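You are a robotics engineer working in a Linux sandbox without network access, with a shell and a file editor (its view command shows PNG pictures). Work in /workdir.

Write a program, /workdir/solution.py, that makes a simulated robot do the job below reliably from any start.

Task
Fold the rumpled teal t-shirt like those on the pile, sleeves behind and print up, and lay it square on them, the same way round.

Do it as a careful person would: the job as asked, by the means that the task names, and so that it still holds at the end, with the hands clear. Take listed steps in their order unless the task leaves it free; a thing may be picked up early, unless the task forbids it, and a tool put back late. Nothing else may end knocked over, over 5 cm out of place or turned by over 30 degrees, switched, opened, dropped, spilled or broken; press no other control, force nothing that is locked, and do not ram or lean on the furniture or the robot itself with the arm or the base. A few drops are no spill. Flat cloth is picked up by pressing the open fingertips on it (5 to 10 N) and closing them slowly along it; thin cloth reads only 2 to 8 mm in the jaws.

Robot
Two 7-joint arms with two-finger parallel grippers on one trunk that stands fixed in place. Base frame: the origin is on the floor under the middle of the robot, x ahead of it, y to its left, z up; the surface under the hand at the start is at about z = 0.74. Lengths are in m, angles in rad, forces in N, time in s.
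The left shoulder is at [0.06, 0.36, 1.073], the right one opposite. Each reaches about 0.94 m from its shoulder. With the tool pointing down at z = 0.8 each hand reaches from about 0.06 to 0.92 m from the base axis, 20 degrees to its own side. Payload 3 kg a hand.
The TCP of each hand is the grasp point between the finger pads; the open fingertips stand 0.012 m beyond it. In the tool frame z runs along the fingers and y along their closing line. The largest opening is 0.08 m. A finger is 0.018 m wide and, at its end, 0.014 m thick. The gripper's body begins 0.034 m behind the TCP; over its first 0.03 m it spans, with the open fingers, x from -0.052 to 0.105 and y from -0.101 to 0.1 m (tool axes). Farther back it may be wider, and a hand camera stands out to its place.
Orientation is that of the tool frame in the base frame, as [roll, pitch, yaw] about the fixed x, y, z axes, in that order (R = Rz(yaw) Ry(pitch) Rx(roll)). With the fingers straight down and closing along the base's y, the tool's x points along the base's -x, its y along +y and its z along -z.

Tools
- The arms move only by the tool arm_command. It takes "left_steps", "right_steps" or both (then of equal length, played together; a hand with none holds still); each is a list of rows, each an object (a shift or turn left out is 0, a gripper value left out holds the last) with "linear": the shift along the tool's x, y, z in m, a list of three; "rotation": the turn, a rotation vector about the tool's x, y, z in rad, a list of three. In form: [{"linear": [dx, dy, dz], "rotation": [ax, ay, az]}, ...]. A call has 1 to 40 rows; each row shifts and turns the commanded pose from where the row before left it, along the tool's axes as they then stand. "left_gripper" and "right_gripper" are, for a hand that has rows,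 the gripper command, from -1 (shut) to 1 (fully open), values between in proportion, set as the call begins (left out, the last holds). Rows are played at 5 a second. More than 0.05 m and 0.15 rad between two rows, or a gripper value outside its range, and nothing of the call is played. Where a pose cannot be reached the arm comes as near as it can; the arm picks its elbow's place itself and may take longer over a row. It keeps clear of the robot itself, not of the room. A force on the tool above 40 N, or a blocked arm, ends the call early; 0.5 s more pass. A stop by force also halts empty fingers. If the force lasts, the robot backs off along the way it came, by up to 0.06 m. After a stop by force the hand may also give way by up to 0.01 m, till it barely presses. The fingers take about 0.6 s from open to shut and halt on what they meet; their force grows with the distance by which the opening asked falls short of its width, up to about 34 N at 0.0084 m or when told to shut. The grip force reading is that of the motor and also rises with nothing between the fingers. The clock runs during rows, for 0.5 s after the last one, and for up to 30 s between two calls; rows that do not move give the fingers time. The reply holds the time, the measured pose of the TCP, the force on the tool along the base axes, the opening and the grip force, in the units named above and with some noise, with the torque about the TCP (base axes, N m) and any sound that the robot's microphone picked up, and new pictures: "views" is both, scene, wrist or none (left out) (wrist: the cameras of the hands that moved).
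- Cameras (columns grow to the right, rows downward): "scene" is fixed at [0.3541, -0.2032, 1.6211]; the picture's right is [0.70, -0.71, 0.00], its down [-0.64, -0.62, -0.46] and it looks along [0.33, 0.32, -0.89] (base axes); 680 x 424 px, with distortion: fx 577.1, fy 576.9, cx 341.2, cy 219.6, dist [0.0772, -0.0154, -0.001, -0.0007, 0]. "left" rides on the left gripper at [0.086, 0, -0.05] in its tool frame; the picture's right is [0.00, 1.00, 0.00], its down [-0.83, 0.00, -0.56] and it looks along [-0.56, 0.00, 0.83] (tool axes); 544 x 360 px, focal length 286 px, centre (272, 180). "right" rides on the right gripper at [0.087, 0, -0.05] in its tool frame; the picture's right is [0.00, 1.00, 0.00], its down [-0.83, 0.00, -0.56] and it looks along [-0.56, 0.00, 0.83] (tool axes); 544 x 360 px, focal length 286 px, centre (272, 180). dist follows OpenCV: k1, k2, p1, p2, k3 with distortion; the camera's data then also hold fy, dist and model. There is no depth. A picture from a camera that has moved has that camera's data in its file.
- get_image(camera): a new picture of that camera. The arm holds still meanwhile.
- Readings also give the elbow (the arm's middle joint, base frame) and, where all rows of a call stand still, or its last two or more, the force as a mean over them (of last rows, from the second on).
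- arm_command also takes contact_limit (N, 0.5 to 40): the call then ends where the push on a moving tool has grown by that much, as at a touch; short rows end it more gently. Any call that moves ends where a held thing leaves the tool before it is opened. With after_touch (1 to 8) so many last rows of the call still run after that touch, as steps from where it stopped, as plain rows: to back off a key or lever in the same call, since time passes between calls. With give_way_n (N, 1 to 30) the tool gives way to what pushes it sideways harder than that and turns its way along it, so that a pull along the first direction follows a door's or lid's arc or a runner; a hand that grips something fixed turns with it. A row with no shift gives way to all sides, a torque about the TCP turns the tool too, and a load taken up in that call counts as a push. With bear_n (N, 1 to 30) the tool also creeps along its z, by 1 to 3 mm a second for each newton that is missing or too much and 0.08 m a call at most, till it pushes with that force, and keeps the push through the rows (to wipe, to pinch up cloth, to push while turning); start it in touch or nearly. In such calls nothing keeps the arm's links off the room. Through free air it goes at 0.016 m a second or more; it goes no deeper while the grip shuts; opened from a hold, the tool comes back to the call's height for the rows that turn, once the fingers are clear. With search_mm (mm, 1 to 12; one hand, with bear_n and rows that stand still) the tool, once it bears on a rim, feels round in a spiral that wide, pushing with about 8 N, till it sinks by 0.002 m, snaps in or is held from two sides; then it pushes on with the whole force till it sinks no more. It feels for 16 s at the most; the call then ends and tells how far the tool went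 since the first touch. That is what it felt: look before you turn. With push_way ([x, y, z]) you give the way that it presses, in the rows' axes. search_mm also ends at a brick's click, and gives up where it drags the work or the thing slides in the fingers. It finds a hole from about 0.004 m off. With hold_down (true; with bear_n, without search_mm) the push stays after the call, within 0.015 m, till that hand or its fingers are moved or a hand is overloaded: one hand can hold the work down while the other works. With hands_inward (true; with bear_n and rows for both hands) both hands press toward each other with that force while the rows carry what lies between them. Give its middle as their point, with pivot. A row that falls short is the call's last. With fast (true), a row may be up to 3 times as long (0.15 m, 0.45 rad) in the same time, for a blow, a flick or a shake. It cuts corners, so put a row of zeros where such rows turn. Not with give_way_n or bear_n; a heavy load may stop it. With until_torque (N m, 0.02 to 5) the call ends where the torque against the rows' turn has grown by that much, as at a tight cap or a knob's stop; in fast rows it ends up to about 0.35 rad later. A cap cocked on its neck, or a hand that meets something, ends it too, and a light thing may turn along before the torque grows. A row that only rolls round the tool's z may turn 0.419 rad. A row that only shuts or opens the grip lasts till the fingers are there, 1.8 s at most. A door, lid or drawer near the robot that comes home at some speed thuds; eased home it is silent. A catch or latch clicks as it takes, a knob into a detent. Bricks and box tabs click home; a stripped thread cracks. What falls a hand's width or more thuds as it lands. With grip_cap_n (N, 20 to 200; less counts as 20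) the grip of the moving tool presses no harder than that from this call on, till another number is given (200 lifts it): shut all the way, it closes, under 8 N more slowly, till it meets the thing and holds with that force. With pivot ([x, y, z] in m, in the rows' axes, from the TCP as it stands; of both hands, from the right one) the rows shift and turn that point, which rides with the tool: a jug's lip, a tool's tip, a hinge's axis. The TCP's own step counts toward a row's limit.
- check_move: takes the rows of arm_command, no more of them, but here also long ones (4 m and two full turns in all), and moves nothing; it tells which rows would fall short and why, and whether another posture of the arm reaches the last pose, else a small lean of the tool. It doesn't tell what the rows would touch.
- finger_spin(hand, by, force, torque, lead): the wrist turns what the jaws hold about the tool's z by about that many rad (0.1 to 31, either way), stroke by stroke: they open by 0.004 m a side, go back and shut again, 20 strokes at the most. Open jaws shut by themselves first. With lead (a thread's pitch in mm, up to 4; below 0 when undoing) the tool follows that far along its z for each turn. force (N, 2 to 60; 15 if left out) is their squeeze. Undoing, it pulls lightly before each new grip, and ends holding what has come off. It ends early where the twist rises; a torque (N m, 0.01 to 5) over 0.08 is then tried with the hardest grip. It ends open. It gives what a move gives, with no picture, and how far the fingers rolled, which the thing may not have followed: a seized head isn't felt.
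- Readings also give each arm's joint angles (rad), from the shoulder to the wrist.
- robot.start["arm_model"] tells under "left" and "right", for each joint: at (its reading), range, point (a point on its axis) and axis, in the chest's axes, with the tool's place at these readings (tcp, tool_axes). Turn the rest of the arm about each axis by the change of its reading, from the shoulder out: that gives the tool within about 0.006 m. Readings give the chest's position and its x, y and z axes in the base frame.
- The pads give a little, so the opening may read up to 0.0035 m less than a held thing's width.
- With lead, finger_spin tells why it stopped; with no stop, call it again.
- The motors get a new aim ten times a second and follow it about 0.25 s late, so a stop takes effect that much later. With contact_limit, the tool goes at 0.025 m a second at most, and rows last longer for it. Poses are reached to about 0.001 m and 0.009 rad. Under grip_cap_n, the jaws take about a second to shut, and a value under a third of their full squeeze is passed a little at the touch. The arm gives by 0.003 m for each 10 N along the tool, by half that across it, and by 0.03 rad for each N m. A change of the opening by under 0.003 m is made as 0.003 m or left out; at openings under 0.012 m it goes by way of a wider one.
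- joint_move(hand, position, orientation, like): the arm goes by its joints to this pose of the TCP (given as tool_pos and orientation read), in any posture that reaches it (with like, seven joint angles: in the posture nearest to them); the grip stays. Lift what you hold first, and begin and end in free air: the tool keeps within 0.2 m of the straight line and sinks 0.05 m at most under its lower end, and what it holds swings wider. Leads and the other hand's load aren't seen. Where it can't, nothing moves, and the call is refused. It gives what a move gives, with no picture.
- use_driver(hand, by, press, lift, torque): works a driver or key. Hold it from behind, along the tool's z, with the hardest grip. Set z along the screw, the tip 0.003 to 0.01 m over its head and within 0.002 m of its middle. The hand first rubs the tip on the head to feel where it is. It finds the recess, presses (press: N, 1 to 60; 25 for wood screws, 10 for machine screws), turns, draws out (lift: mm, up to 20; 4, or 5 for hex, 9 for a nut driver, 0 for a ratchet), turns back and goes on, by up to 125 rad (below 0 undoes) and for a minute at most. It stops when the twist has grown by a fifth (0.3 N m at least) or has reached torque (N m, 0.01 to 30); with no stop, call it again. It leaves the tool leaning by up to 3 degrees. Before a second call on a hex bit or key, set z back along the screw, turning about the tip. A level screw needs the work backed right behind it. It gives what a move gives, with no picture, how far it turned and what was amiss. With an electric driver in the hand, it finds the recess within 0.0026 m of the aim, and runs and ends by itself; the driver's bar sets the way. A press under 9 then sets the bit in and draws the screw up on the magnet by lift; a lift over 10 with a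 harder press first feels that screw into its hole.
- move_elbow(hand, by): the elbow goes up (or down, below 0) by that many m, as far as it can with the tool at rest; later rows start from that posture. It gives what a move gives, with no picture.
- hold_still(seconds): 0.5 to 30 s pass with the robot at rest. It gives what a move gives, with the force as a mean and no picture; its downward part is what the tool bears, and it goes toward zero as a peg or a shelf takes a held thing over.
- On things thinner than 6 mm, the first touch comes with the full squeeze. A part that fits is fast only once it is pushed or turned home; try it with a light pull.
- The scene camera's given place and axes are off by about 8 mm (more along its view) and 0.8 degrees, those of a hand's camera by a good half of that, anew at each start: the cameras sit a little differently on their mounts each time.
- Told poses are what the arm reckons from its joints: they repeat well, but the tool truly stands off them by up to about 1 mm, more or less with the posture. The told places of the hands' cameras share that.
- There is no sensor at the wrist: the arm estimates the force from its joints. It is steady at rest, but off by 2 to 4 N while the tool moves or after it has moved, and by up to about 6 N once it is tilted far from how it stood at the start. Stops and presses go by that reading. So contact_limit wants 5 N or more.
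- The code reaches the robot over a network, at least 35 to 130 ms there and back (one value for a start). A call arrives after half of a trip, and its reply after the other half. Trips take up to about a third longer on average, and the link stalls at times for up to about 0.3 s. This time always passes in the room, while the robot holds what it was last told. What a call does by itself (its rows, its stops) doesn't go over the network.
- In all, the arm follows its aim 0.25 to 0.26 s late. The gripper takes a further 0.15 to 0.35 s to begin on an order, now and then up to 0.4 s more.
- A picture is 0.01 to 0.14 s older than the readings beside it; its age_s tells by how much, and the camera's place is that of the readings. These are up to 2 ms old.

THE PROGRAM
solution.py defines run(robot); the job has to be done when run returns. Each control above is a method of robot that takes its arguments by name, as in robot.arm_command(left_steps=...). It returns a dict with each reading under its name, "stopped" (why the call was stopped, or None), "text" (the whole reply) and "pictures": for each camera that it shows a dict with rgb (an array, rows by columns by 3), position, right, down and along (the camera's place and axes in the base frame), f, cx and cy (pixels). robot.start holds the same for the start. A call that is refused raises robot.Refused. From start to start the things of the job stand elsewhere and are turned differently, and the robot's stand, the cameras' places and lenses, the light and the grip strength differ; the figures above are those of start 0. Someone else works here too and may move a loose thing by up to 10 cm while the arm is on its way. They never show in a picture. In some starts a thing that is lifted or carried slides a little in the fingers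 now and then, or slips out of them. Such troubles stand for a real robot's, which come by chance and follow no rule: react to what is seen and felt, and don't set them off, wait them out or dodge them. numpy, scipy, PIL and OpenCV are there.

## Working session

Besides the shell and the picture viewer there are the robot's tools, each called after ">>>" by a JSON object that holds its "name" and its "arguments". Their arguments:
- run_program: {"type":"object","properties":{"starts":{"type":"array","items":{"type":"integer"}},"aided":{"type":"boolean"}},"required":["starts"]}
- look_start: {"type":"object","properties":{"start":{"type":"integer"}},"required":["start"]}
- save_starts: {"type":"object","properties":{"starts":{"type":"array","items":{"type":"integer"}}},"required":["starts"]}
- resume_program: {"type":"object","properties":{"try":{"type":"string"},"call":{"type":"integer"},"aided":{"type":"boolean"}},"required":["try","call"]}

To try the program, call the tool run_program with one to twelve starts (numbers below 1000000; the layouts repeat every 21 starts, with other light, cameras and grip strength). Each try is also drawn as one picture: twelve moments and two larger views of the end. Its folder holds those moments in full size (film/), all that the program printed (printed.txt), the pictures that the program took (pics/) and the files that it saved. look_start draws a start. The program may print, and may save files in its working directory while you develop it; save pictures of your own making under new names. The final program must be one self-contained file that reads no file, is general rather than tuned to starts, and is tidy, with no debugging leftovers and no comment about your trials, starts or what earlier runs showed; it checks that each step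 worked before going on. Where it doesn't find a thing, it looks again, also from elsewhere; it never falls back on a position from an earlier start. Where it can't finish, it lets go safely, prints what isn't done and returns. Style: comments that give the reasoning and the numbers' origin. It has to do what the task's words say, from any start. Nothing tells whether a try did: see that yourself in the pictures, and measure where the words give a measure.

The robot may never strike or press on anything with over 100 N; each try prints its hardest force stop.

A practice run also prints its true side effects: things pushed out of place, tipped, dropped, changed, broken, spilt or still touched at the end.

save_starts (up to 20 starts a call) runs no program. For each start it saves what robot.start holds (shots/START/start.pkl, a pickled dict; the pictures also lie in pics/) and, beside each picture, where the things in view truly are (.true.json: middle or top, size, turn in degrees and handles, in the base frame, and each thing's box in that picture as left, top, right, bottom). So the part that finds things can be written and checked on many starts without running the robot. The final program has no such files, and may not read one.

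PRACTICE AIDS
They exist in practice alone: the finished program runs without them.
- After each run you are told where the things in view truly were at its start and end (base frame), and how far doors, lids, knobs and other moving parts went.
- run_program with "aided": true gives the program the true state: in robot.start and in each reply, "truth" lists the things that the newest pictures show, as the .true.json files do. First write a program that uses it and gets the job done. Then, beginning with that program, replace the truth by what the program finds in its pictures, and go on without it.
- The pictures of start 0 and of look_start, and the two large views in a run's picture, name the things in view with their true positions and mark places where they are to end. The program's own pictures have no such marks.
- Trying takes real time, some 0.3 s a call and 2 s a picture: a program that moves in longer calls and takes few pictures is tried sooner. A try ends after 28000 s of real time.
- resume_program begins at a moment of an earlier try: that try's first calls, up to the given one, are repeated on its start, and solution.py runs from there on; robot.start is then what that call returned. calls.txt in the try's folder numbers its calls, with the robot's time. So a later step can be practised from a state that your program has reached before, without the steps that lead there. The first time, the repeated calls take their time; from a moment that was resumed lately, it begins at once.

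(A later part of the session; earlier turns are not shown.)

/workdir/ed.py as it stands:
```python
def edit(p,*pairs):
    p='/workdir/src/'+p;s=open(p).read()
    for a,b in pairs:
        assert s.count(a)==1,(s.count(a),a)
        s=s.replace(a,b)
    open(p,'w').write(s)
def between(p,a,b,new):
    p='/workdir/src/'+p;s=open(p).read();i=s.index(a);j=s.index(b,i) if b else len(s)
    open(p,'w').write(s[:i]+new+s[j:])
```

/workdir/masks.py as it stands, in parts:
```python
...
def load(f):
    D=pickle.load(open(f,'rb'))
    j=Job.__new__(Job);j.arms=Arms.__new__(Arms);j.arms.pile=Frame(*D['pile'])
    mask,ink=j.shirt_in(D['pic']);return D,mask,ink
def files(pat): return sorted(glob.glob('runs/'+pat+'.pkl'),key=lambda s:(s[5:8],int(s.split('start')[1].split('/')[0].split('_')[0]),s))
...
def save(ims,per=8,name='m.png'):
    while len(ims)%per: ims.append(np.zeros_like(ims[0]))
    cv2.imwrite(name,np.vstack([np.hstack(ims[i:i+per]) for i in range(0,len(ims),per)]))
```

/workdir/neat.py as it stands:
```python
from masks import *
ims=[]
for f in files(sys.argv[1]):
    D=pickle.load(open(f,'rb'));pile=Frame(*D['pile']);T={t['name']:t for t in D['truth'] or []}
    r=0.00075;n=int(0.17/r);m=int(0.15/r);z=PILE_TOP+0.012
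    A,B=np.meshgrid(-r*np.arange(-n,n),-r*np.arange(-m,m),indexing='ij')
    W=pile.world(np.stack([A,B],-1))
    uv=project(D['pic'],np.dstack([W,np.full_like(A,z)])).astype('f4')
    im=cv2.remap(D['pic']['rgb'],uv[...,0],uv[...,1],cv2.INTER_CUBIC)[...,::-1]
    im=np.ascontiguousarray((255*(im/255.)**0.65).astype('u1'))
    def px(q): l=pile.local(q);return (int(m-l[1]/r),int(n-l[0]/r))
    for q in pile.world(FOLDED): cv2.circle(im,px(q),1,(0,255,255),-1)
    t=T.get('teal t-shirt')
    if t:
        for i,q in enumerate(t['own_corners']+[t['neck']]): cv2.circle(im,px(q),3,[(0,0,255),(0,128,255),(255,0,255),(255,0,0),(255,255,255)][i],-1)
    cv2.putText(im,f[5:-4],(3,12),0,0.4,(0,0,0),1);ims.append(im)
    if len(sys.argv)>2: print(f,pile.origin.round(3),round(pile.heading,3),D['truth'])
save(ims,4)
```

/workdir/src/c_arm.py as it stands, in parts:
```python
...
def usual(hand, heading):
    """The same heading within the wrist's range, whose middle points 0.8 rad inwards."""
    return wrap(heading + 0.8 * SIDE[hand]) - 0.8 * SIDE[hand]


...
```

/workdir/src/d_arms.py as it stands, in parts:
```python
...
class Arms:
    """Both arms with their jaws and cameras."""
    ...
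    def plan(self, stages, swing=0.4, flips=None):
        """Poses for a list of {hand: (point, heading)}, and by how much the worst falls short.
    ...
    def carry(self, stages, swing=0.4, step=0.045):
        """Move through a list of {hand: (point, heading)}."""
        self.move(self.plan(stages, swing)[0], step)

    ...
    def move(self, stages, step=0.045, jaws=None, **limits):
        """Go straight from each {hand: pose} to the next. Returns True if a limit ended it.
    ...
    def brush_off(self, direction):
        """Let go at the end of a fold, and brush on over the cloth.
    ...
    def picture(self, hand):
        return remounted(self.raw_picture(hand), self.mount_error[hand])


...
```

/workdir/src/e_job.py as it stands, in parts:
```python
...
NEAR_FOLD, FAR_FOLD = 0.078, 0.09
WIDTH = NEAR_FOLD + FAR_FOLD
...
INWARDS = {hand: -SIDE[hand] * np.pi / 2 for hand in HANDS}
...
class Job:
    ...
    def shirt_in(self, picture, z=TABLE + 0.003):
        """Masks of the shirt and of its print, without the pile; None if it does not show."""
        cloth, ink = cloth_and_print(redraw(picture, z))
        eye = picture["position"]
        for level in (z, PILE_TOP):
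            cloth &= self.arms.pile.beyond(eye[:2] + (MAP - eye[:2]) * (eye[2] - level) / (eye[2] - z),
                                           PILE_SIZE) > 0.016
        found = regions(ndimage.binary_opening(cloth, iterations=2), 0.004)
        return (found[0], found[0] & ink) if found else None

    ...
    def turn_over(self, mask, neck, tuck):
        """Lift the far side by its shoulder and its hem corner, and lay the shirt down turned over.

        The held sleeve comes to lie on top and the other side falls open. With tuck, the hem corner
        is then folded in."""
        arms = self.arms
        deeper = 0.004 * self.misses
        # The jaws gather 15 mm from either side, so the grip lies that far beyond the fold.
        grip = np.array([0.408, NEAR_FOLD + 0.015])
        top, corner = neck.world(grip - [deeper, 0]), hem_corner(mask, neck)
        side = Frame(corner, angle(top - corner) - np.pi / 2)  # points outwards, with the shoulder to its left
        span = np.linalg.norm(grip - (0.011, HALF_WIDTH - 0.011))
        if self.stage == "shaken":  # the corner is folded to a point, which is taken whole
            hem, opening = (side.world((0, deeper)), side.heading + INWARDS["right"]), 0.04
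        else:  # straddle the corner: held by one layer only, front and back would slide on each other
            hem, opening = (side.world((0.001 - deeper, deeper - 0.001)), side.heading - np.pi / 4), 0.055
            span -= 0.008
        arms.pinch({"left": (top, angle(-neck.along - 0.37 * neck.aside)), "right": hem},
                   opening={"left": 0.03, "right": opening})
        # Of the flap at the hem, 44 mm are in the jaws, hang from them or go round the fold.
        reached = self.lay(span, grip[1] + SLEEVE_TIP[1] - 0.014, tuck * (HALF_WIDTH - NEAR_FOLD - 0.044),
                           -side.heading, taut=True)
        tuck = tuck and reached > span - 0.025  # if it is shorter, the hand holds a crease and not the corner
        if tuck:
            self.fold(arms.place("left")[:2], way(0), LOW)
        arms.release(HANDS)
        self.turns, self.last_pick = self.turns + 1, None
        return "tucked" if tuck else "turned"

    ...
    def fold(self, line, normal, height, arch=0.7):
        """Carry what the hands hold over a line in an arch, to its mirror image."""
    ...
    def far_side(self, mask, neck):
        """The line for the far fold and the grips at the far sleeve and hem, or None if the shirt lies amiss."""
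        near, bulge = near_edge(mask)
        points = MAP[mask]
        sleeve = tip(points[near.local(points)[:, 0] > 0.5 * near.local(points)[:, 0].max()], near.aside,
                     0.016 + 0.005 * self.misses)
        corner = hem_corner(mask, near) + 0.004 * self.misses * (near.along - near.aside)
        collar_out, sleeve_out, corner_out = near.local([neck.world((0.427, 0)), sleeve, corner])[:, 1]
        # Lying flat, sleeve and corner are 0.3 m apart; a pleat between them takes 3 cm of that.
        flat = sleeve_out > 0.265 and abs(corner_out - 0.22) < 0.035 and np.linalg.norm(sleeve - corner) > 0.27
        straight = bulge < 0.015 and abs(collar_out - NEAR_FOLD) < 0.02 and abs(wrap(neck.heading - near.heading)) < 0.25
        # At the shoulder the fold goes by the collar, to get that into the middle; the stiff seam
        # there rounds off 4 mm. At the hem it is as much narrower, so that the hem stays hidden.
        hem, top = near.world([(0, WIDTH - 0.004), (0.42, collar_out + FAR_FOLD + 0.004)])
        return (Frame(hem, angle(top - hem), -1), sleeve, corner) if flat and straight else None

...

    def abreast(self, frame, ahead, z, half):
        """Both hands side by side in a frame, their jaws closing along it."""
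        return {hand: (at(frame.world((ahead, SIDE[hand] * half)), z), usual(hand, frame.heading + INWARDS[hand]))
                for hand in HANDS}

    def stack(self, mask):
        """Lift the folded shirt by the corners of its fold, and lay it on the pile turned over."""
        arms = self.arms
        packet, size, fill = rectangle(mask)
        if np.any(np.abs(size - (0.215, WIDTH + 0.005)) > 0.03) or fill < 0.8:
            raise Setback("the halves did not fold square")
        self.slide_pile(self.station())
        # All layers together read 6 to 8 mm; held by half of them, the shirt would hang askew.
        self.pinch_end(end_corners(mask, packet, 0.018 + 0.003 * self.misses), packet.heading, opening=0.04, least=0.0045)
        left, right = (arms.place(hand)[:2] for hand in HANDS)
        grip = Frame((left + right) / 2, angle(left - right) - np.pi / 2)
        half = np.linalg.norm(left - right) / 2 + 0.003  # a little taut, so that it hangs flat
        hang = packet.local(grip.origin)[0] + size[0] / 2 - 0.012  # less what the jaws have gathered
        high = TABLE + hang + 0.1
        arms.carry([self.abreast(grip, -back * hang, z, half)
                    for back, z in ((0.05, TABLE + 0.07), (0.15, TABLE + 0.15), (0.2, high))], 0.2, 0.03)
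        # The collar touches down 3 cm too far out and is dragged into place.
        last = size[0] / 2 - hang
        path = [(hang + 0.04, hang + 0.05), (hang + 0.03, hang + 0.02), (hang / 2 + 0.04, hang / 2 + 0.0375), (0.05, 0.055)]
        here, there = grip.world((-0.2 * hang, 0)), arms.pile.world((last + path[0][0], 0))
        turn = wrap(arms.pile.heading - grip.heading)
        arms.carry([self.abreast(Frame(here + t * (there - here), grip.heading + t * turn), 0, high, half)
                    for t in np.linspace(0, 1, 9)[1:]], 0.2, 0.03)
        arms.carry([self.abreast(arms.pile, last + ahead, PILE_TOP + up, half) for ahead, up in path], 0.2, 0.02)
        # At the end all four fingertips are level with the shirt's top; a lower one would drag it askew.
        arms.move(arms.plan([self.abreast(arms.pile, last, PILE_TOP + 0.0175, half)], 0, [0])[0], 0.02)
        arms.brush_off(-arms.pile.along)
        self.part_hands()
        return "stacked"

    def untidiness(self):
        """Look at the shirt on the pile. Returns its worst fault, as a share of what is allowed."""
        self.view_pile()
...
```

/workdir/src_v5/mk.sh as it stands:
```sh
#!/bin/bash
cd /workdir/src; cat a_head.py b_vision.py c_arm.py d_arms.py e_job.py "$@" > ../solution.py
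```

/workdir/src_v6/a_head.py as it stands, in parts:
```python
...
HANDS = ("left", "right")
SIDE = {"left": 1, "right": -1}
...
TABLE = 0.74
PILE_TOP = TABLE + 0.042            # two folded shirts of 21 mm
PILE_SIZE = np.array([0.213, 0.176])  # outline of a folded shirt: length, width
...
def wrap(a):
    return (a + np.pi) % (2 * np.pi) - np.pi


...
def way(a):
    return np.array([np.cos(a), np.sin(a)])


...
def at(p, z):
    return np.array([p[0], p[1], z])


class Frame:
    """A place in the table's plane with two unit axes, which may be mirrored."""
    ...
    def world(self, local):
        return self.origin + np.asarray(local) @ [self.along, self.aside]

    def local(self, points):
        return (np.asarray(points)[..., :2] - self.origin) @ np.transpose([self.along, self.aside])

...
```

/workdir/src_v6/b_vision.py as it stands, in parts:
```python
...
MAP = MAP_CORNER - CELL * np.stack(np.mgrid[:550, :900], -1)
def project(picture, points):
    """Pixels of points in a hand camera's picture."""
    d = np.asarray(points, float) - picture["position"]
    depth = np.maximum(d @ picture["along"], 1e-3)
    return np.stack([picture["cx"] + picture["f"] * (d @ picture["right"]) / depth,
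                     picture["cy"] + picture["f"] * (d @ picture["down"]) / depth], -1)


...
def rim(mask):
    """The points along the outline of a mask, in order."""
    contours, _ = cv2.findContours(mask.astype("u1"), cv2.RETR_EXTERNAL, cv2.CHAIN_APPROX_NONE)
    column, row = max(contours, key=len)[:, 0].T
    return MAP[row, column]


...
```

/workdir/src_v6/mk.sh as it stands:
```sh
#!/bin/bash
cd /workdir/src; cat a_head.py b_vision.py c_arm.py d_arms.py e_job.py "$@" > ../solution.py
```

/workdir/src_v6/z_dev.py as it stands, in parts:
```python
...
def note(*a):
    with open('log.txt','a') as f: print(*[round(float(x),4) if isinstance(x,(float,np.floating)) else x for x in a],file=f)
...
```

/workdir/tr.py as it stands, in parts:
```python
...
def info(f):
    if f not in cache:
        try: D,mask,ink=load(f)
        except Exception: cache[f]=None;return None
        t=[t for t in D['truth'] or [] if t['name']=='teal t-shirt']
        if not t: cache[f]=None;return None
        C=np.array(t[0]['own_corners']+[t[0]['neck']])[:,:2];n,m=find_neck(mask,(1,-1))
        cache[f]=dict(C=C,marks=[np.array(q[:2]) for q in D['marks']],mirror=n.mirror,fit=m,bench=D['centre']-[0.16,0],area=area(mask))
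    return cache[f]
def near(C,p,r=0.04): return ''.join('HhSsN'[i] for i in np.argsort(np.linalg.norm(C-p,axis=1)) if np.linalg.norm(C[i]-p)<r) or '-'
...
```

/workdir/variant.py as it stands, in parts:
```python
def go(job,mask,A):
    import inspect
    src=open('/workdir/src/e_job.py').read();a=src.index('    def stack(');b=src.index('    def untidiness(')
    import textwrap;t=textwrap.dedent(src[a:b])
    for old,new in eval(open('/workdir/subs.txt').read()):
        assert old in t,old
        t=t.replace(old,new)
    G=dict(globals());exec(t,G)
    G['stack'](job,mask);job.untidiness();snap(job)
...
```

View /workdir/m1.png

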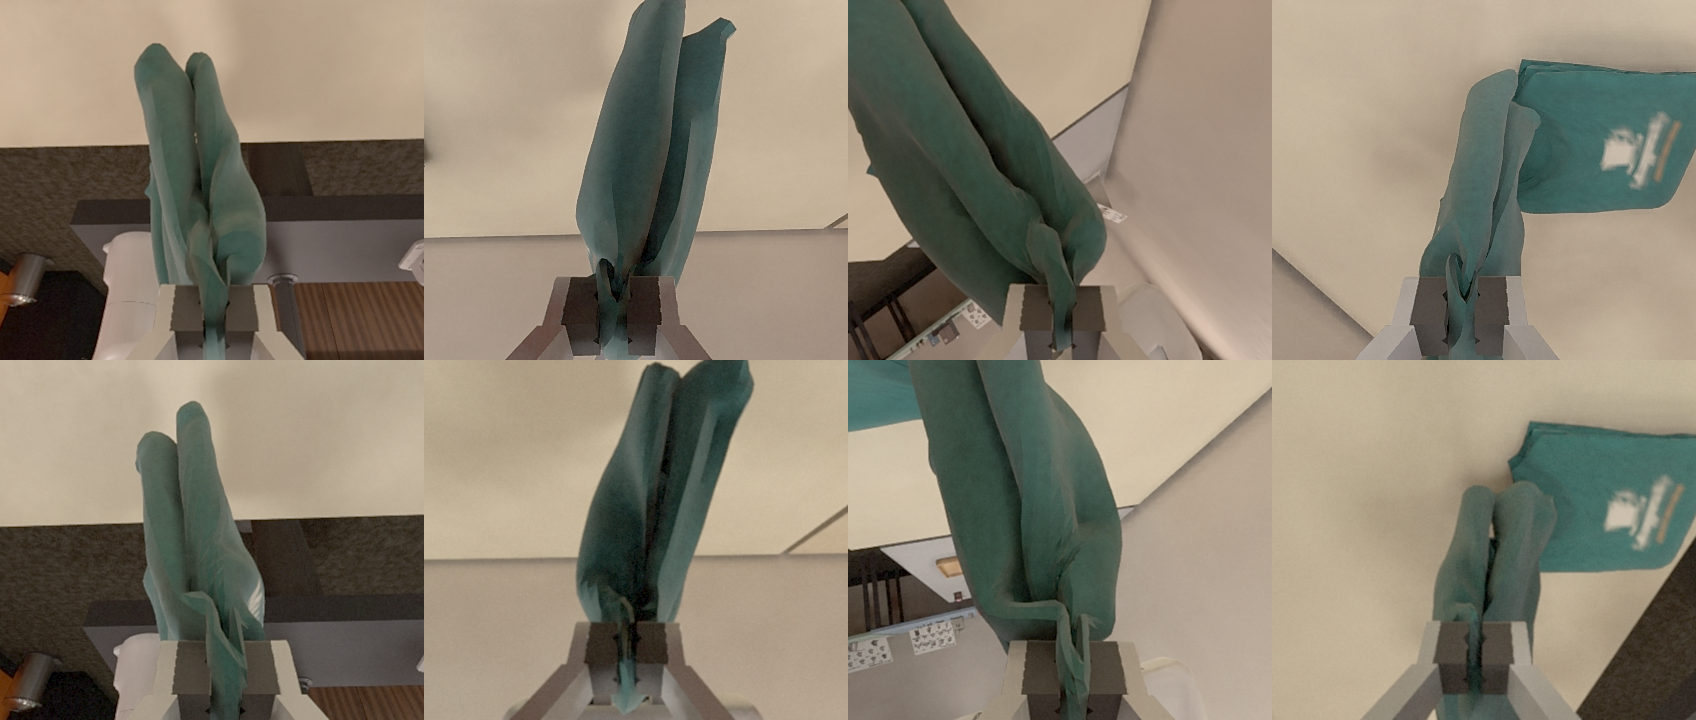

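>>> {"name": "resume_program", "arguments": {"try": "024_start35", "call": 195, "aided": true}}

```text
start 35: the program ran to its end; ended at 530 s after 23 calls; force stops 0; side effects: crew pile was pushed out of place; picture: runs/028_start35/film.png
truly, at the start (base frame, m): teal t-shirt middle [0.64, 0.071, 0.768], its own corners (two of the hem, then the upper outer ends) [[0.575, 0.062, 0.742], [0.636, -0.006, 0.742], [0.676, -0.019, 0.741], [0.567, 0.129, 0.741]], the middle of its top edge [0.74, 0.092, 0.742], 21% lying open; folded teal t-shirt middle [0.618, -0.218, 0.771], turned -112.0 degrees; folded teal t-shirt middle [0.627, -0.213, 0.75], turned -115.0 degrees
truly, at the end (base frame, m): teal t-shirt middle [0.612, -0.12, 0.796], its own corners (two of the hem, then the upper outer ends) [[0.727, -0.126, 0.785], [0.682, -0.178, 0.786], [0.656, -0.106, 0.805], [0.622, -0.155, 0.796]], the middle of its top edge [0.725, -0.173, 0.783], 27% lying open; folded teal t-shirt middle [0.627, -0.12, 0.771], turned -107.0 degrees
```

```bash
cd /workdir; cut -c1-150 runs/028_start35/log.txt | tail -14; sed -i "s/src=d if d\[5:8\]<'025' or.*else/src=d if not glob.glob(d+'\/*go_r.pkl') else/" pm.py; OMP_NUM_THREADS=1 python pm.py '02[5-9]_*/*go_r'; python neat.py '02[5-9]_*/*go_r'
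```

```text
11 t=501.9 pinch/set_jaws L [0.564 0.153 0.761] w7.2 g25 fz12 R [0.422 0.159 0.759] w8.7 g14 fz6  r53
12 t=504.3 pinch/set_jaws R [0.422 0.159 0.758] w12.0 g1 fz6  r24
13 t=505.7 pinch/set_jaws R [0.422 0.159 0.758] w8.1 g18 fz7  r14
   pose [-3.138 -0.293 -0.002] [0.001 0.3   0.002]
14 t=508.8 stack/carry L [0.566 0.189 1.014] w6.9 g25 fz-0 R [0.425 0.194 1.015] w7.8 g17 fz-0  r28
15 t=515.0 stack/carry L [ 0.785 -0.095  1.014] w6.3 g23 fz-0 R [ 0.744 -0.23   1.014] w7.5 g15 fz1  r53
16 t=519.0 stack/carry L [ 0.627 -0.048  0.838] w6.3 g23 fz0 R [ 0.585 -0.183  0.838] w7.2 g16 fz1  r37
17 t=520.6 go/stack L [ 0.579 -0.032  0.814] w6.3 g23 fz2 R [ 0.537 -0.17   0.815] w7.2 g15 fz-0  r19
18 t=522.4 brush_off/set_jaws L [ 0.579 -0.031  0.813] w54.6 g0 fz-0 R [ 0.538 -0.171  0.815] w55.5 g0 fz0  r19
19 t=524.5 stack/brush_off L [ 0.532 -0.016  0.883] w54.6 g0 fz-0 R [ 0.489 -0.156  0.884] w55.5 g0 fz0  r14
20 t=525.9 stack/part_hands L [0.531 0.103 0.933] w54.6 g0 fz-0 R [ 0.489 -0.276  0.935] w55.5 g0 fz1  r2
21 t=529.1 untidiness/view_pile L [0.422 0.56  1.06 ] w79.5 g0 fz1 R [ 0.623 -0.121  1.073] w80.1 g0 fz1  r3
neat 1.0538
   truth [[0.73, -0.13, 0.78], [0.68, -0.18, 0.79], [0.66, -0.11, 0.8], [0.62, -0.16, 0.8], [0.72, -0.17, 0.78]]
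025_start35/027_go_r match 0.96 turn -11.5 off [ 10. -12.] collar [105. -31.] true [110. -26.] u 0.93 [ 0.68 -0.58  0.46 -0.39]
026_start39/027_go_r match 0.97 turn  -1.1 off [ 6. 17.] collar [103.  15.] true [96. 31.] u 0.72 [ 0.26 -0.7   0.28 -0.7 ]
027_start35/014_go_r match 0.97 turn -11.5 off [ 8. -7.] collar [103. -26.] true [109. -19.] u 0.86 [ 0.68 -0.59  0.46 -0.4 ]
028_start35/022_go_r match 0.96 turn -10.3 off [  9. -10.] collar [105. -27.] true [110. -21.] u 1.05 [ 0.34 -0.41  0.45 -0.41]
```

View /workdir/m.png

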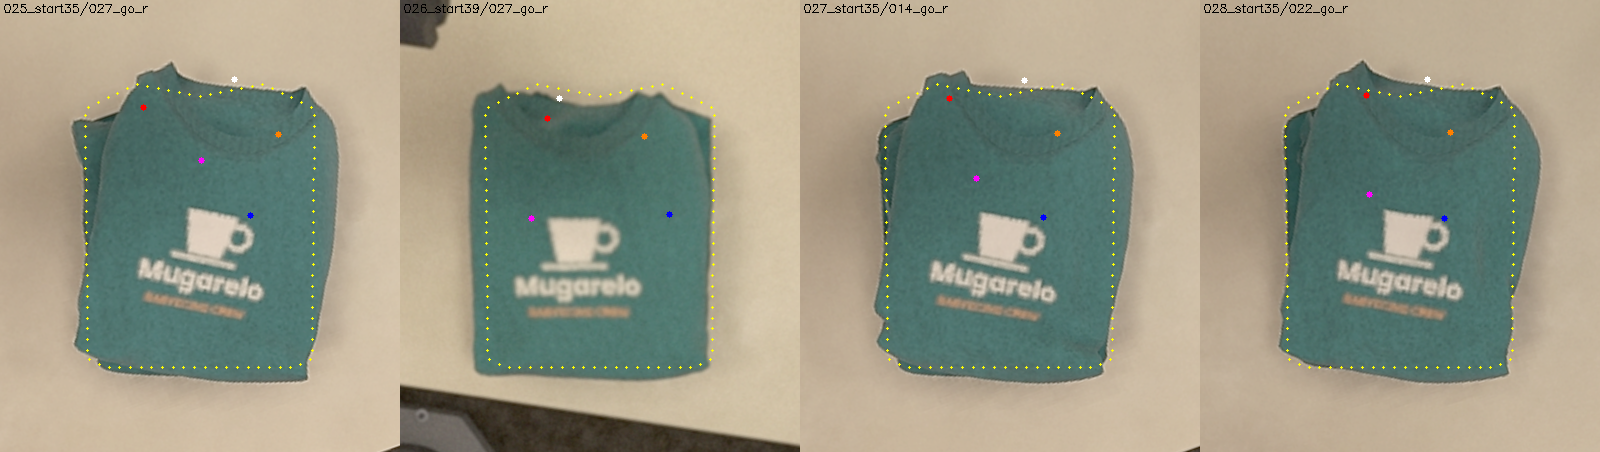

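```bash
cd /workdir; cat > pq.py <<'E'
from masks import *
ims=[]
for s in sys.argv[1:]:
  r_,s=s.split('/');col=[]
  for kind in ('tucked','strip','packet'):
    f=sorted(glob.glob('runs/%s_start%s/*_packet_l.pkl'%(r_,s)))[0];f=[g for g in sorted(glob.glob('runs/%s_start%s/*_%s_l.pkl'%(r_,s,kind))) if g<=f][-1]
    D,mask,ink=load(f);c=MAP[mask];r=0.00085 if kind=='packet' else 0.0013
    # collar up
    cx=c[:,0].min()+(0.17 if kind=='tucked' else 0.09);cy=(c[:,1].min()+c[:,1].max())/2
    Y,X=np.meshgrid(cy-r*np.arange(-185,185) if kind!='packet' else cy-r*np.arange(-145,145),cx+r*np.arange(-140,140),indexing='ij')
    uv=project(D['pic'],np.stack([X,Y,np.full_like(X,0.75 if kind=='packet' else 0.744)],-1)).astype('f4')
    im=cv2.remap(D['pic']['rgb'],uv[...,0],uv[...,1],cv2.INTER_CUBIC)[...,::-1];im=np.ascontiguousarray((255*(im/255.)**0.6).astype('u1'))
    px=lambda q:(int(140+(q[0]-cx)/r),int(len(im)/2-(q[1]-cy)/r))
    for q in D['marks']: cv2.circle(im,px(q),3,(0,255,255),-1)
    t={t['name']:t for t in D['truth'] or []}.get('teal t-shirt')
    if t:
        for i,q in enumerate(t['own_corners']+[t['neck']]): cv2.circle(im,px(q),3,[(0,0,255),(0,128,255),(255,0,255),(255,0,0),(255,255,255)][i],-1)
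    cv2.putText(im,f[5:-4],(3,12),0,0.38,(0,0,0),1);col.append(im)
  ims.append(np.vstack(col))
save(ims,len(ims))
E
OMP_NUM_THREADS=1 python pq.py 024/35 024/57 024/39 024/38 024/40 024/50 024/31
```

```text
(no output)
```

View /workdir/m.png

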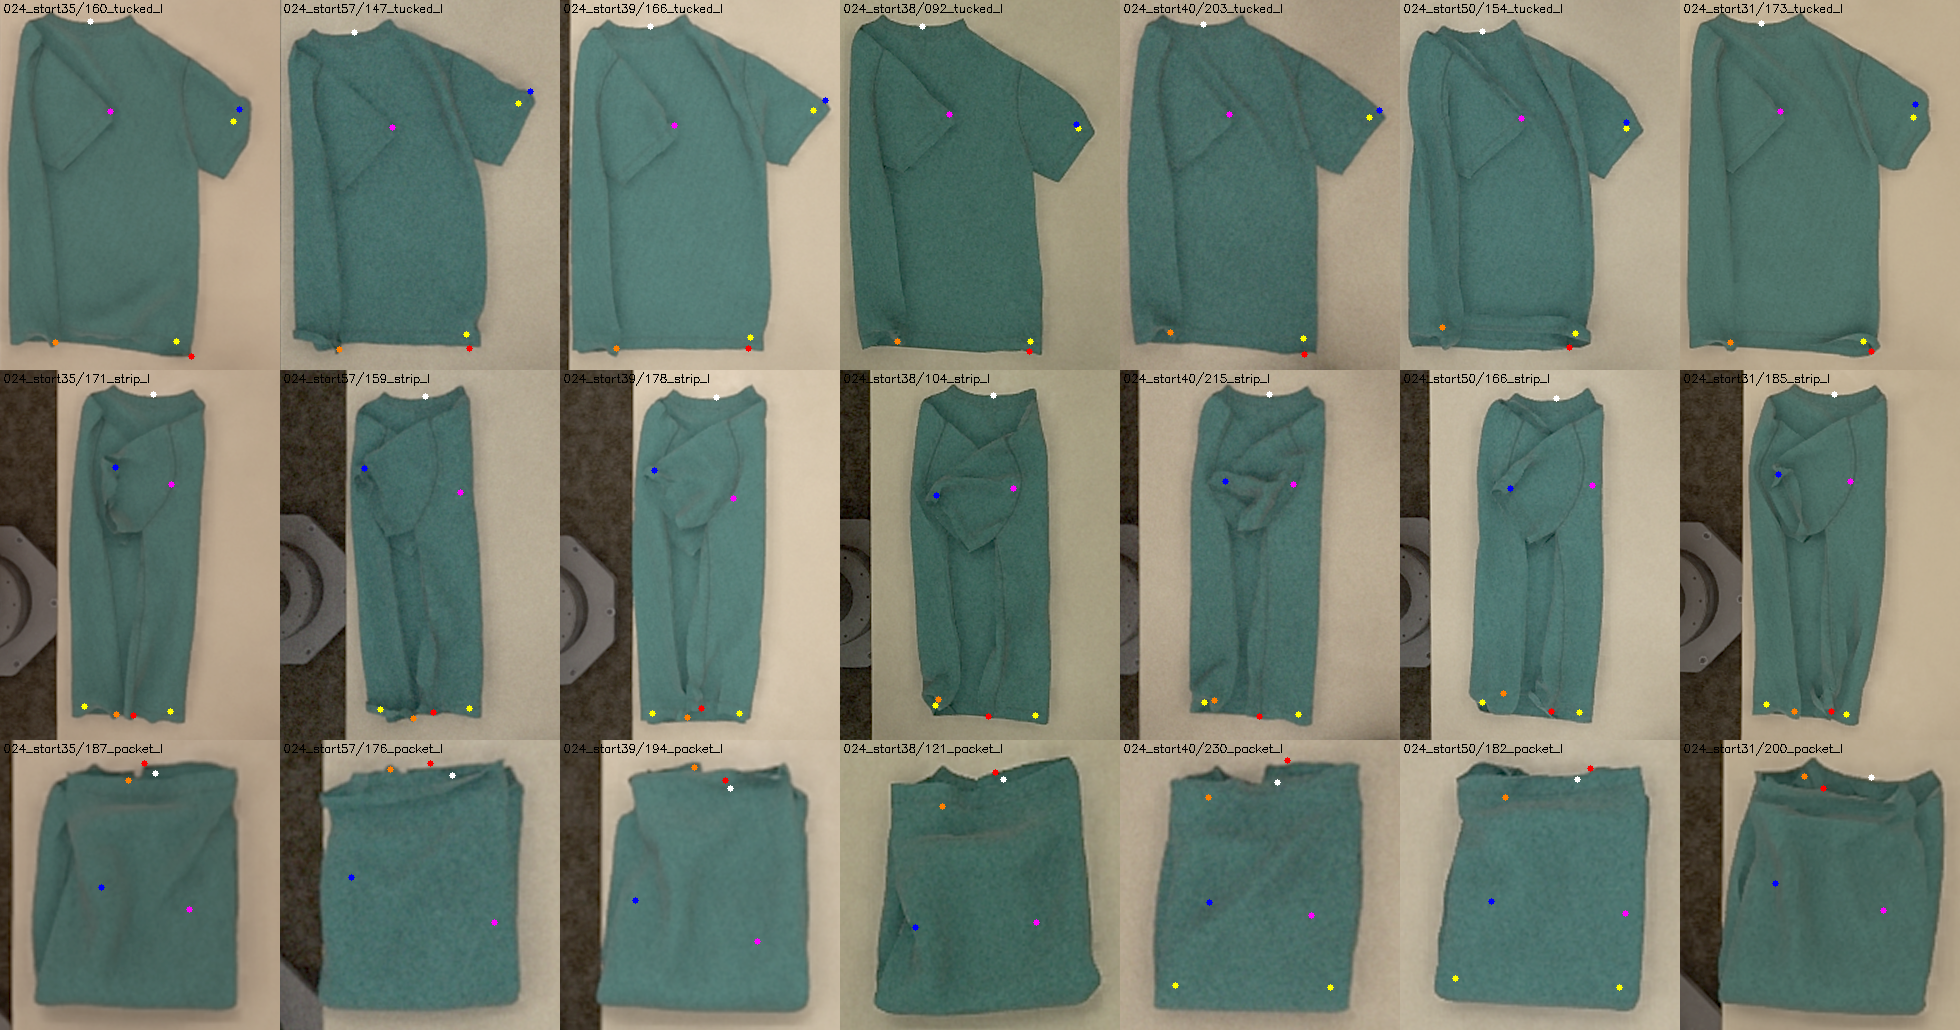

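```bash
cd /workdir; cp -r src src_v7; cat > /tmp/e.py <<'E'
from ed import *
edit('e_job.py',
('''        for level in (z, PILE_TOP):
''','''        for level in (TABLE, PILE_TOP):
'''),
('''        # The jaws gather 15 mm from either side, so the grip lies that far beyond the fold.
        grip = np.array([0.408, NEAR_FOLD + 0.015])
''','''        # The grip lies 12 mm inside the shoulder's edge, on the line along which the cloth then folds.
        grip = np.array([0.411, NEAR_FOLD + 0.004])
'''),
('sleeve_out > 0.265','sleeve_out > 0.255'),
('''        # At the shoulder the fold goes by the collar, to get that into the middle; the stiff seam
        # there rounds off 4 mm. At the hem it is as much narrower, so that the hem stays hidden.
        hem, top = near.world([(0, WIDTH - 0.004), (0.42, collar_out + FAR_FOLD + 0.004)])
''','''        # At the shoulder the fold goes by the collar, to get that into the middle; brushing the sleeve
        # flat draws it in by 15 mm. At the hem it is 4 mm narrower, so that the hem stays hidden.
        hem, top = near.world([(0, WIDTH - 0.004), (0.42, collar_out + FAR_FOLD + 0.015)])
'''),
('''    def abreast(self, frame, ahead, z, half):
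        """Both hands side by side in a frame, their jaws closing along it."""
        return {hand: (at(frame.world((ahead, SIDE[hand] * half)), z), usual(hand, frame.heading + INWARDS[hand]))
                for hand in HANDS}
''','''    def abreast(self, frame, ahead, z, half, lead=(0, 0)):
        """Both hands side by side in a frame, their jaws closing along it.

        The left hand goes farther ahead and higher by lead, and the right one as much less."""
        return {hand: (at(frame.world((ahead + side * lead[0], side * half)), z + side * lead[1]),
                       usual(hand, frame.heading + INWARDS[hand])) for hand, side in SIDE.items()}

    def swing(self, z):
        """How far to the right of the pile's middle the shirt hangs at its shoulders, which are at height z."""
        seen = self.shirt_in(self.arms.picture("right"), z)
        # Only the right shoulder shows. A quarter of what that stands out is mostly the fold opening.
        out = -self.arms.pile.local(MAP[seen[0]])[:, 1].min() - PILE_SIZE[1] / 2 - 0.004 if seen else 0
        return np.clip(0.75 * out, -0.015, 0.025)
'''),
('''        half = np.linalg.norm(left - right) / 2 + 0.003  # a little taut, so that it hangs flat
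''','''        half = np.linalg.norm(left - right) / 2 + 0.001  # just taut
'''))
between('e_job.py','        # The collar touches down 3 cm too far out','        arms.brush_off(-arms.pile.along)','''        last = size[0] / 2 - hang
        here, there = grip.world((-0.2 * hang, 0)), arms.pile.world((last + hang + 0.04, 0))
        turn = wrap(arms.pile.heading - grip.heading)
        arms.carry([self.abreast(Frame(here + t * (there - here), grip.heading + t * turn), 0, high, half)
                    for t in np.linspace(0, 1, 9)[1:]], 0.2, 0.03)
        # If one hand holds more cloth, the shirt hangs askew; the other then pulls ahead of it all the way.
        lead = self.swing(high - hang + 0.02) * half / (hang - 0.02)
        # The collar touches down 3 cm too far out and is dragged into place; the cloth turns from upright to flat.
        path = [(hang + 0.04, hang + 0.05, 0), (hang + 0.03, hang + 0.02, 0),
                (hang / 2 + 0.04, hang / 2 + 0.0375, 0.5), (0.05, 0.055, 1.2)]
        arms.carry([self.abreast(arms.pile, last + ahead, PILE_TOP + up, half, lead * way(np.pi / 2 + slope))
                    for ahead, up, slope in path], 0.2, 0.02)
        # At the end all four fingertips are level with the shirt's top; a lower one would drag it askew.
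        arms.move(arms.plan([self.abreast(arms.pile, last, PILE_TOP + 0.0175, half, (-lead, 0))], 0, [0])[0], 0.02)
''')
E
cat ed.py; python /tmp/e.py 2>&1 || PYTHONPATH=. python /tmp/e.py; awk '/def abreast/,/return "stacked"/' src/e_job.py
```

```text
def edit(p,*pairs):
    p='/workdir/src/'+p;s=open(p).read()
    for a,b in pairs:
        assert s.count(a)==1,(s.count(a),a)
        s=s.replace(a,b)
    open(p,'w').write(s)
def between(p,a,b,new):
    p='/workdir/src/'+p;s=open(p).read();i=s.index(a);j=s.index(b,i) if b else len(s)
    open(p,'w').write(s[:i]+new+s[j:])
    def abreast(self, frame, ahead, z, half, lead=(0, 0)):
        """Both hands side by side in a frame, their jaws closing along it.

        The left hand goes farther ahead and higher by lead, and the right one as much less."""
        return {hand: (at(frame.world((ahead + side * lead[0], side * half)), z + side * lead[1]),
                       usual(hand, frame.heading + INWARDS[hand])) for hand, side in SIDE.items()}

    def swing(self, z):
        """How far to the right of the pile's middle the shirt hangs at its shoulders, which are at height z."""
        seen = self.shirt_in(self.arms.picture("right"), z)
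        # Only the right shoulder shows. A quarter of what that stands out is mostly the fold opening.
        out = -self.arms.pile.local(MAP[seen[0]])[:, 1].min() - PILE_SIZE[1] / 2 - 0.004 if seen else 0
        return np.clip(0.75 * out, -0.015, 0.025)

    def stack(self, mask):
        """Lift the folded shirt by the corners of its fold, and lay it on the pile turned over."""
        arms = self.arms
        packet, size, fill = rectangle(mask)
        if np.any(np.abs(size - (0.215, WIDTH + 0.005)) > 0.03) or fill < 0.8:
            raise Setback("the halves did not fold square")
        self.slide_pile(self.station())
        # All layers together read 6 to 8 mm; held by half of them, the shirt would hang askew.
        self.pinch_end(end_corners(mask, packet, 0.018 + 0.003 * self.misses), packet.heading, opening=0.04, least=0.0045)
        left, right = (arms.place(hand)[:2] for hand in HANDS)
        grip = Frame((left + right) / 2, angle(left - right) - np.pi / 2)
        half = np.linalg.norm(left - right) / 2 + 0.001  # just taut
        hang = packet.local(grip.origin)[0] + size[0] / 2 - 0.012  # less what the jaws have gathered
        high = TABLE + hang + 0.1
        arms.carry([self.abreast(grip, -back * hang, z, half)
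                    for back, z in ((0.05, TABLE + 0.07), (0.15, TABLE + 0.15), (0.2, high))], 0.2, 0.03)
        last = size[0] / 2 - hang
        here, there = grip.world((-0.2 * hang, 0)), arms.pile.world((last + hang + 0.04, 0))
        turn = wrap(arms.pile.heading - grip.heading)
        arms.carry([self.abreast(Frame(here + t * (there - here), grip.heading + t * turn), 0, high, half)
                    for t in np.linspace(0, 1, 9)[1:]], 0.2, 0.03)
        # If one hand holds more cloth, the shirt hangs askew; the other then pulls ahead of it all the way.
        lead = self.swing(high - hang + 0.02) * half / (hang - 0.02)
        # The collar touches down 3 cm too far out and is dragged into place; the cloth turns from upright to flat.
        path = [(hang + 0.04, hang + 0.05, 0), (hang + 0.03, hang + 0.02, 0),
                (hang / 2 + 0.04, hang / 2 + 0.0375, 0.5), (0.05, 0.055, 1.2)]
        arms.carry([self.abreast(arms.pile, last + ahead, PILE_TOP + up, half, lead * way(np.pi / 2 + slope))
                    for ahead, up, slope in path], 0.2, 0.02)
        # At the end all four fingertips are level with the shirt's top; a lower one would drag it askew.
        arms.move(arms.plan([self.abreast(arms.pile, last, PILE_TOP + 0.0175, half, (-lead, 0))], 0, [0])[0], 0.02)
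        arms.brush_off(-arms.pile.along)
        self.part_hands()
        return "stacked"
```

```bash
cd /workdir; cat > subs.txt <<'E'
[("    # The collar touches down","    note('lead',lead,hang);arms.carry([self.abreast(arms.pile,last+hang+0.04,high,half,(0,lead))],0.2,0.02);note('after',self.swing(high-hang+0.02))\n    # The collar touches down")]
E
cd src; ./mk.sh z_dev.py x9.py; cd ..; cat t24.py | head -30; OMP_NUM_THREADS=1 python t24.py 2>&1 | tail -5
```

```text
import os,sys;sys.path.insert(0,'/workdir');os.makedirs('/tmp/x_start35',exist_ok=True);os.chdir('/tmp/x_start35');os.system('rm -f *')
exec(open('/workdir/solution.py').read())
from kfake import KFake
class F(KFake):
    def arm_command(s,**k):
        L=KFake.arm_command(s,**k)
        for h in HANDS: L[h+'_finger_force']=30;L[h+'_width']=max(L[h+'_width'],0.007)
        return L
    def get_image(s,camera): return {'pictures':{camera:pickle.load(open('/workdir/runs/024_start35/208_stacked_from_stacked_r.pkl','rb'))['pic']}}
run(F(14));os.system('cut -c1-160 log.txt; ls')
006_swing_r.pkl
008_swing_r.pkl
015_go_r.pkl
arms.pkl
log.txt
```

>>> {"name": "resume_program", "arguments": {"try": "024_start35", "call": 195, "aided": true}}

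```text
start 35: the program ran to its end; ended at 506 s after 18 calls; force stops 0; side effects: none; picture: runs/029_start35/film.png
truly, at the start (base frame, m): teal t-shirt middle [0.64, 0.071, 0.768], its own corners (two of the hem, then the upper outer ends) [[0.575, 0.062, 0.742], [0.636, -0.006, 0.742], [0.676, -0.019, 0.741], [0.567, 0.129, 0.741]], the middle of its top edge [0.74, 0.092, 0.742], 21% lying open; folded teal t-shirt middle [0.618, -0.218, 0.771], turned -112.0 degrees; folded teal t-shirt middle [0.627, -0.213, 0.75], turned -115.0 degrees
truly, at the end (base frame, m): teal t-shirt middle [0.601, -0.219, 0.796], its own corners (two of the hem, then the upper outer ends) [[0.721, -0.227, 0.786], [0.648, -0.288, 0.784], [0.658, -0.224, 0.804], [0.602, -0.254, 0.794]], the middle of its top edge [0.702, -0.289, 0.783], 28% lying open; folded teal t-shirt middle [0.613, -0.216, 0.771], turned -109.0 degrees; folded teal t-shirt middle [0.622, -0.219, 0.75], turned -111.0 degrees
```

```bash
cd /workdir; cut -c1-150 runs/029_start35/log.txt | tail -14; OMP_NUM_THREADS=1 python pm.py '02[5-9]_*/*go_r'; python neat.py '02[5-9]_*/*go_r'; python - <<'E'
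from masks import *
ims=[]
for f in files('029_*/*swing_r'):
    D=pickle.load(open(f,'rb'));j=Job.__new__(Job);j.arms=Arms.__new__(Arms);j.arms.pile=Frame(*D['pile']);z=0.86
    m=j.shirt_in(D['pic'],z)[0];im=np.ascontiguousarray((255*(D['pic']['rgb'][...,::-1]/255.)**0.6).astype('u1'))
    for q in project(D['pic'],np.c_[rim(m),np.full(len(rim(m)),z)]): cv2.circle(im,(int(q[0]),int(q[1])),1,(0,255,255),-1)
    ims.append(im)
save(ims,len(ims),'m1.png')
E
```

```text
   pose [-3.136 -0.282  0.007] [-0.003  0.309  0.004]
6 t=483.6 stack/carry L [0.571 0.189 1.018] w6.9 g19 fz0 R [0.426 0.195 1.017] w7.5 g18 fz0  r40
7 t=489.9 stack/carry L [ 0.772 -0.198  1.014] w6.3 g17 fz-1 R [ 0.726 -0.333  1.014] w7.2 g17 fz0  r80
lead -0.007 0.1744
9 t=491.1 stack/carry L [ 0.773 -0.198  1.008] w6.3 g17 fz0 R [ 0.725 -0.334  1.022] w7.2 g17 fz-0  r12
after -0.0122
11 t=495.7 stack/carry L [ 0.623 -0.147  0.835] w6.3 g17 fz0 R [ 0.564 -0.275  0.84 ] w7.2 g17 fz0  r54
12 t=497.4 go/stack L [ 0.577 -0.129  0.813] w6.0 g17 fz3 R [ 0.515 -0.262  0.815] w6.9 g17 fz0  r27
13 t=499.2 brush_off/set_jaws L [ 0.577 -0.128  0.813] w55.2 g0 fz1 R [ 0.515 -0.263  0.815] w55.5 g0 fz0  r20
14 t=501.1 stack/brush_off L [ 0.53  -0.112  0.883] w55.5 g0 fz-0 R [ 0.468 -0.246  0.885] w55.5 g0 fz2  r18
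15 t=502.3 stack/part_hands L [0.529 0.008 0.932] w55.5 g0 fz0 R [ 0.468 -0.367  0.936] w55.5 g0 fz0  r2
16 t=505.5 untidiness/view_pile L [0.419 0.559 1.063] w80.1 g0 fz0 R [ 0.608 -0.217  1.073] w80.1 g0 fz0  r5
neat 1.1746
   truth [[0.72, -0.23, 0.79], [0.65, -0.29, 0.78], [0.66, -0.22, 0.8], [0.6, -0.25, 0.79], [0.7, -0.29, 0.78]]
025_start35/027_go_r match 0.96 turn -11.5 off [ 10. -12.] collar [105. -31.] true [110. -26.] u 0.93 [ 0.68 -0.58  0.46 -0.39]
026_start39/027_go_r match 0.97 turn  -1.1 off [ 6. 17.] collar [103.  15.] true [96. 31.] u 0.72 [ 0.26 -0.7   0.28 -0.7 ]
027_start35/014_go_r match 0.97 turn -11.5 off [ 8. -7.] collar [103. -26.] true [109. -19.] u 0.86 [ 0.68 -0.59  0.46 -0.4 ]
028_start35/022_go_r match 0.96 turn -10.3 off [  9. -10.] collar [105. -27.] true [110. -21.] u 1.05 [ 0.34 -0.41  0.45 -0.41]
029_start35/017_go_r match 0.96 turn -17.2 off [  9. -15.] collar [102. -44.] true [108. -37.] u 1.17 [ 0.67 -0.6   0.68 -0.59]
```

View /workdir/m.png

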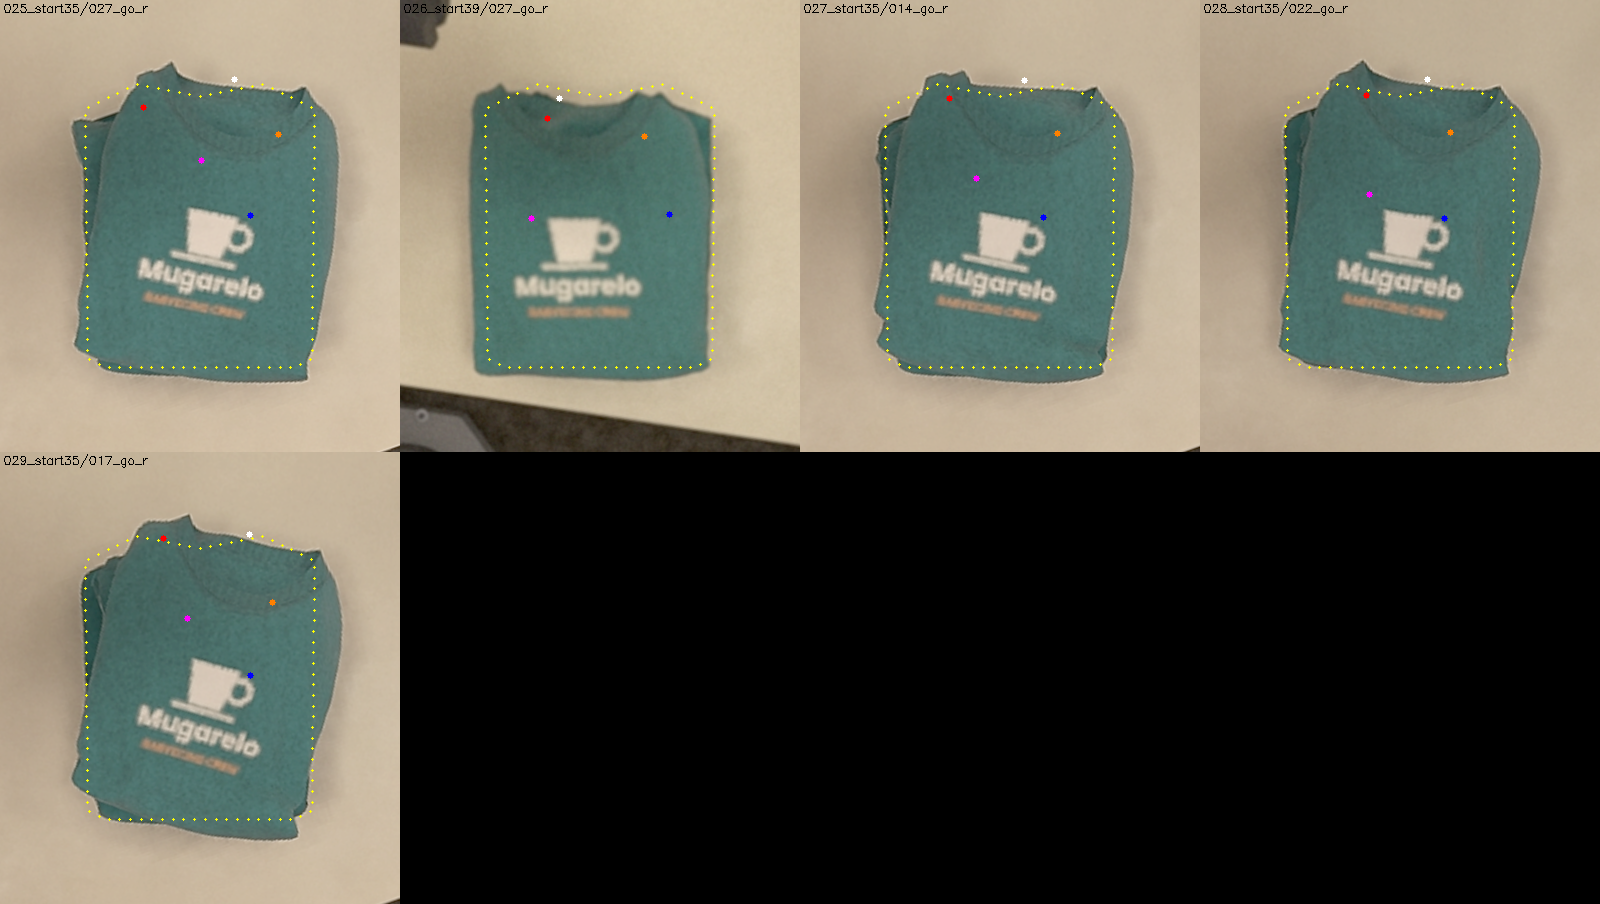

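View /workdir/m1.png

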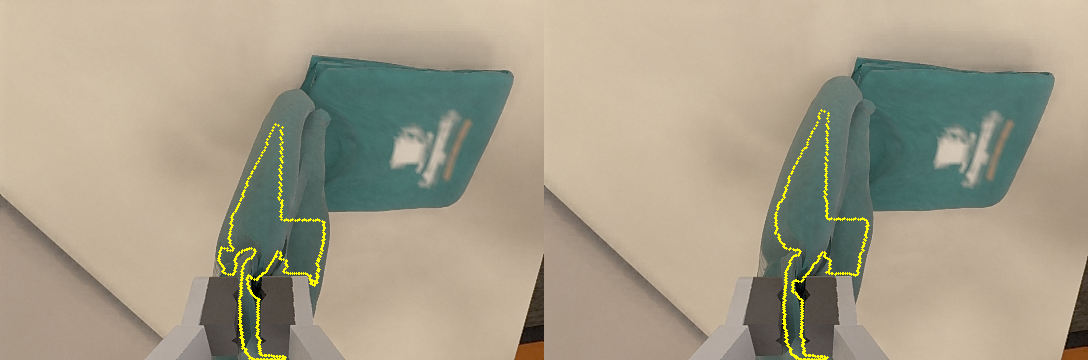

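```bash
cd /workdir; python - <<'E'
from masks import *
ims=[]
L=[pickle.load(open(f,'rb'))['pic']['rgb'] for f in files('029_*/*swing_r')[:1]]+[cv2.imread('runs/%s/pk_c2_right.png'%d)[...,::-1] for d in('026_start39',)]+[cv2.imread('runs/%s/pk_c1_%s.png'%(d,c))[...,::-1] for d,c in(('025_start35','left'),('026_start39','right'))]
for rgb in L:
    r,g,b=cv2.split(cv2.GaussianBlur(rgb.astype('f4'),(0,0),0.8));G=(g-r)/(g+r+12);t=np.median(G[:150]);print(t,np.median(r[:150]),(G[40:150:6,290]*100).round(),(r[40:150:6,290]/np.median(r[:150])*100).round(),sep='\n')
    ims.append(np.vstack([np.clip(x[:220,130:430],0,255).astype('u1') for x in ((G-t)*1200+30,r/np.median(r[:150])*200,255*(G>t+0.05),255*(r<0.65*np.median(r[:150])))]))
save(ims,4,'m1.png')
E
```

```text
-0.066992275
169.61761
[-6. -6. -7. -7. -7. -7. -7. -7. -6.  7.  9.  9. 12. 14. 14. 14. 15. 15.
 14.]
[103. 102. 100.  97.  93.  89.  82.  75.  70.  37.  36.  34.  33.  31.
  30.  29.  29.  28.  28.]
-0.059813015
152.06262
[-6. -6. -6. -6. -6. -6. -6. -7. -7. -7. -7. -7. -7. -8. -9. -5.  7. 11.
 11.]
[104. 103. 104. 101.  99.  97.  96.  92.  89.  84.  76.  70.  59.  45.
  43.  39.  26.  20.  19.]
-0.09361029
158.27533
[-10. -10. -10. -10. -10. -10. -10. -10. -10. -11. -10. -10. -11.  -7.
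   2.   5.   9.   9.   9.]
[98. 98. 98. 98. 97. 94. 90. 87. 85. 84. 84. 84. 85. 65. 36. 31. 25. 23.
 26.]
-0.065256014
150.94547
[19. 17. 20. 21. 24. 22. 20. 17. 15. 16. 18. 19. 16. 11.  8.  5.  4.  1.
 -2.]
[ 6.  8.  8.  8.  7.  7.  8. 12. 14. 13. 11. 10. 11. 11. 11.  9.  7.  5.
  4.]
```

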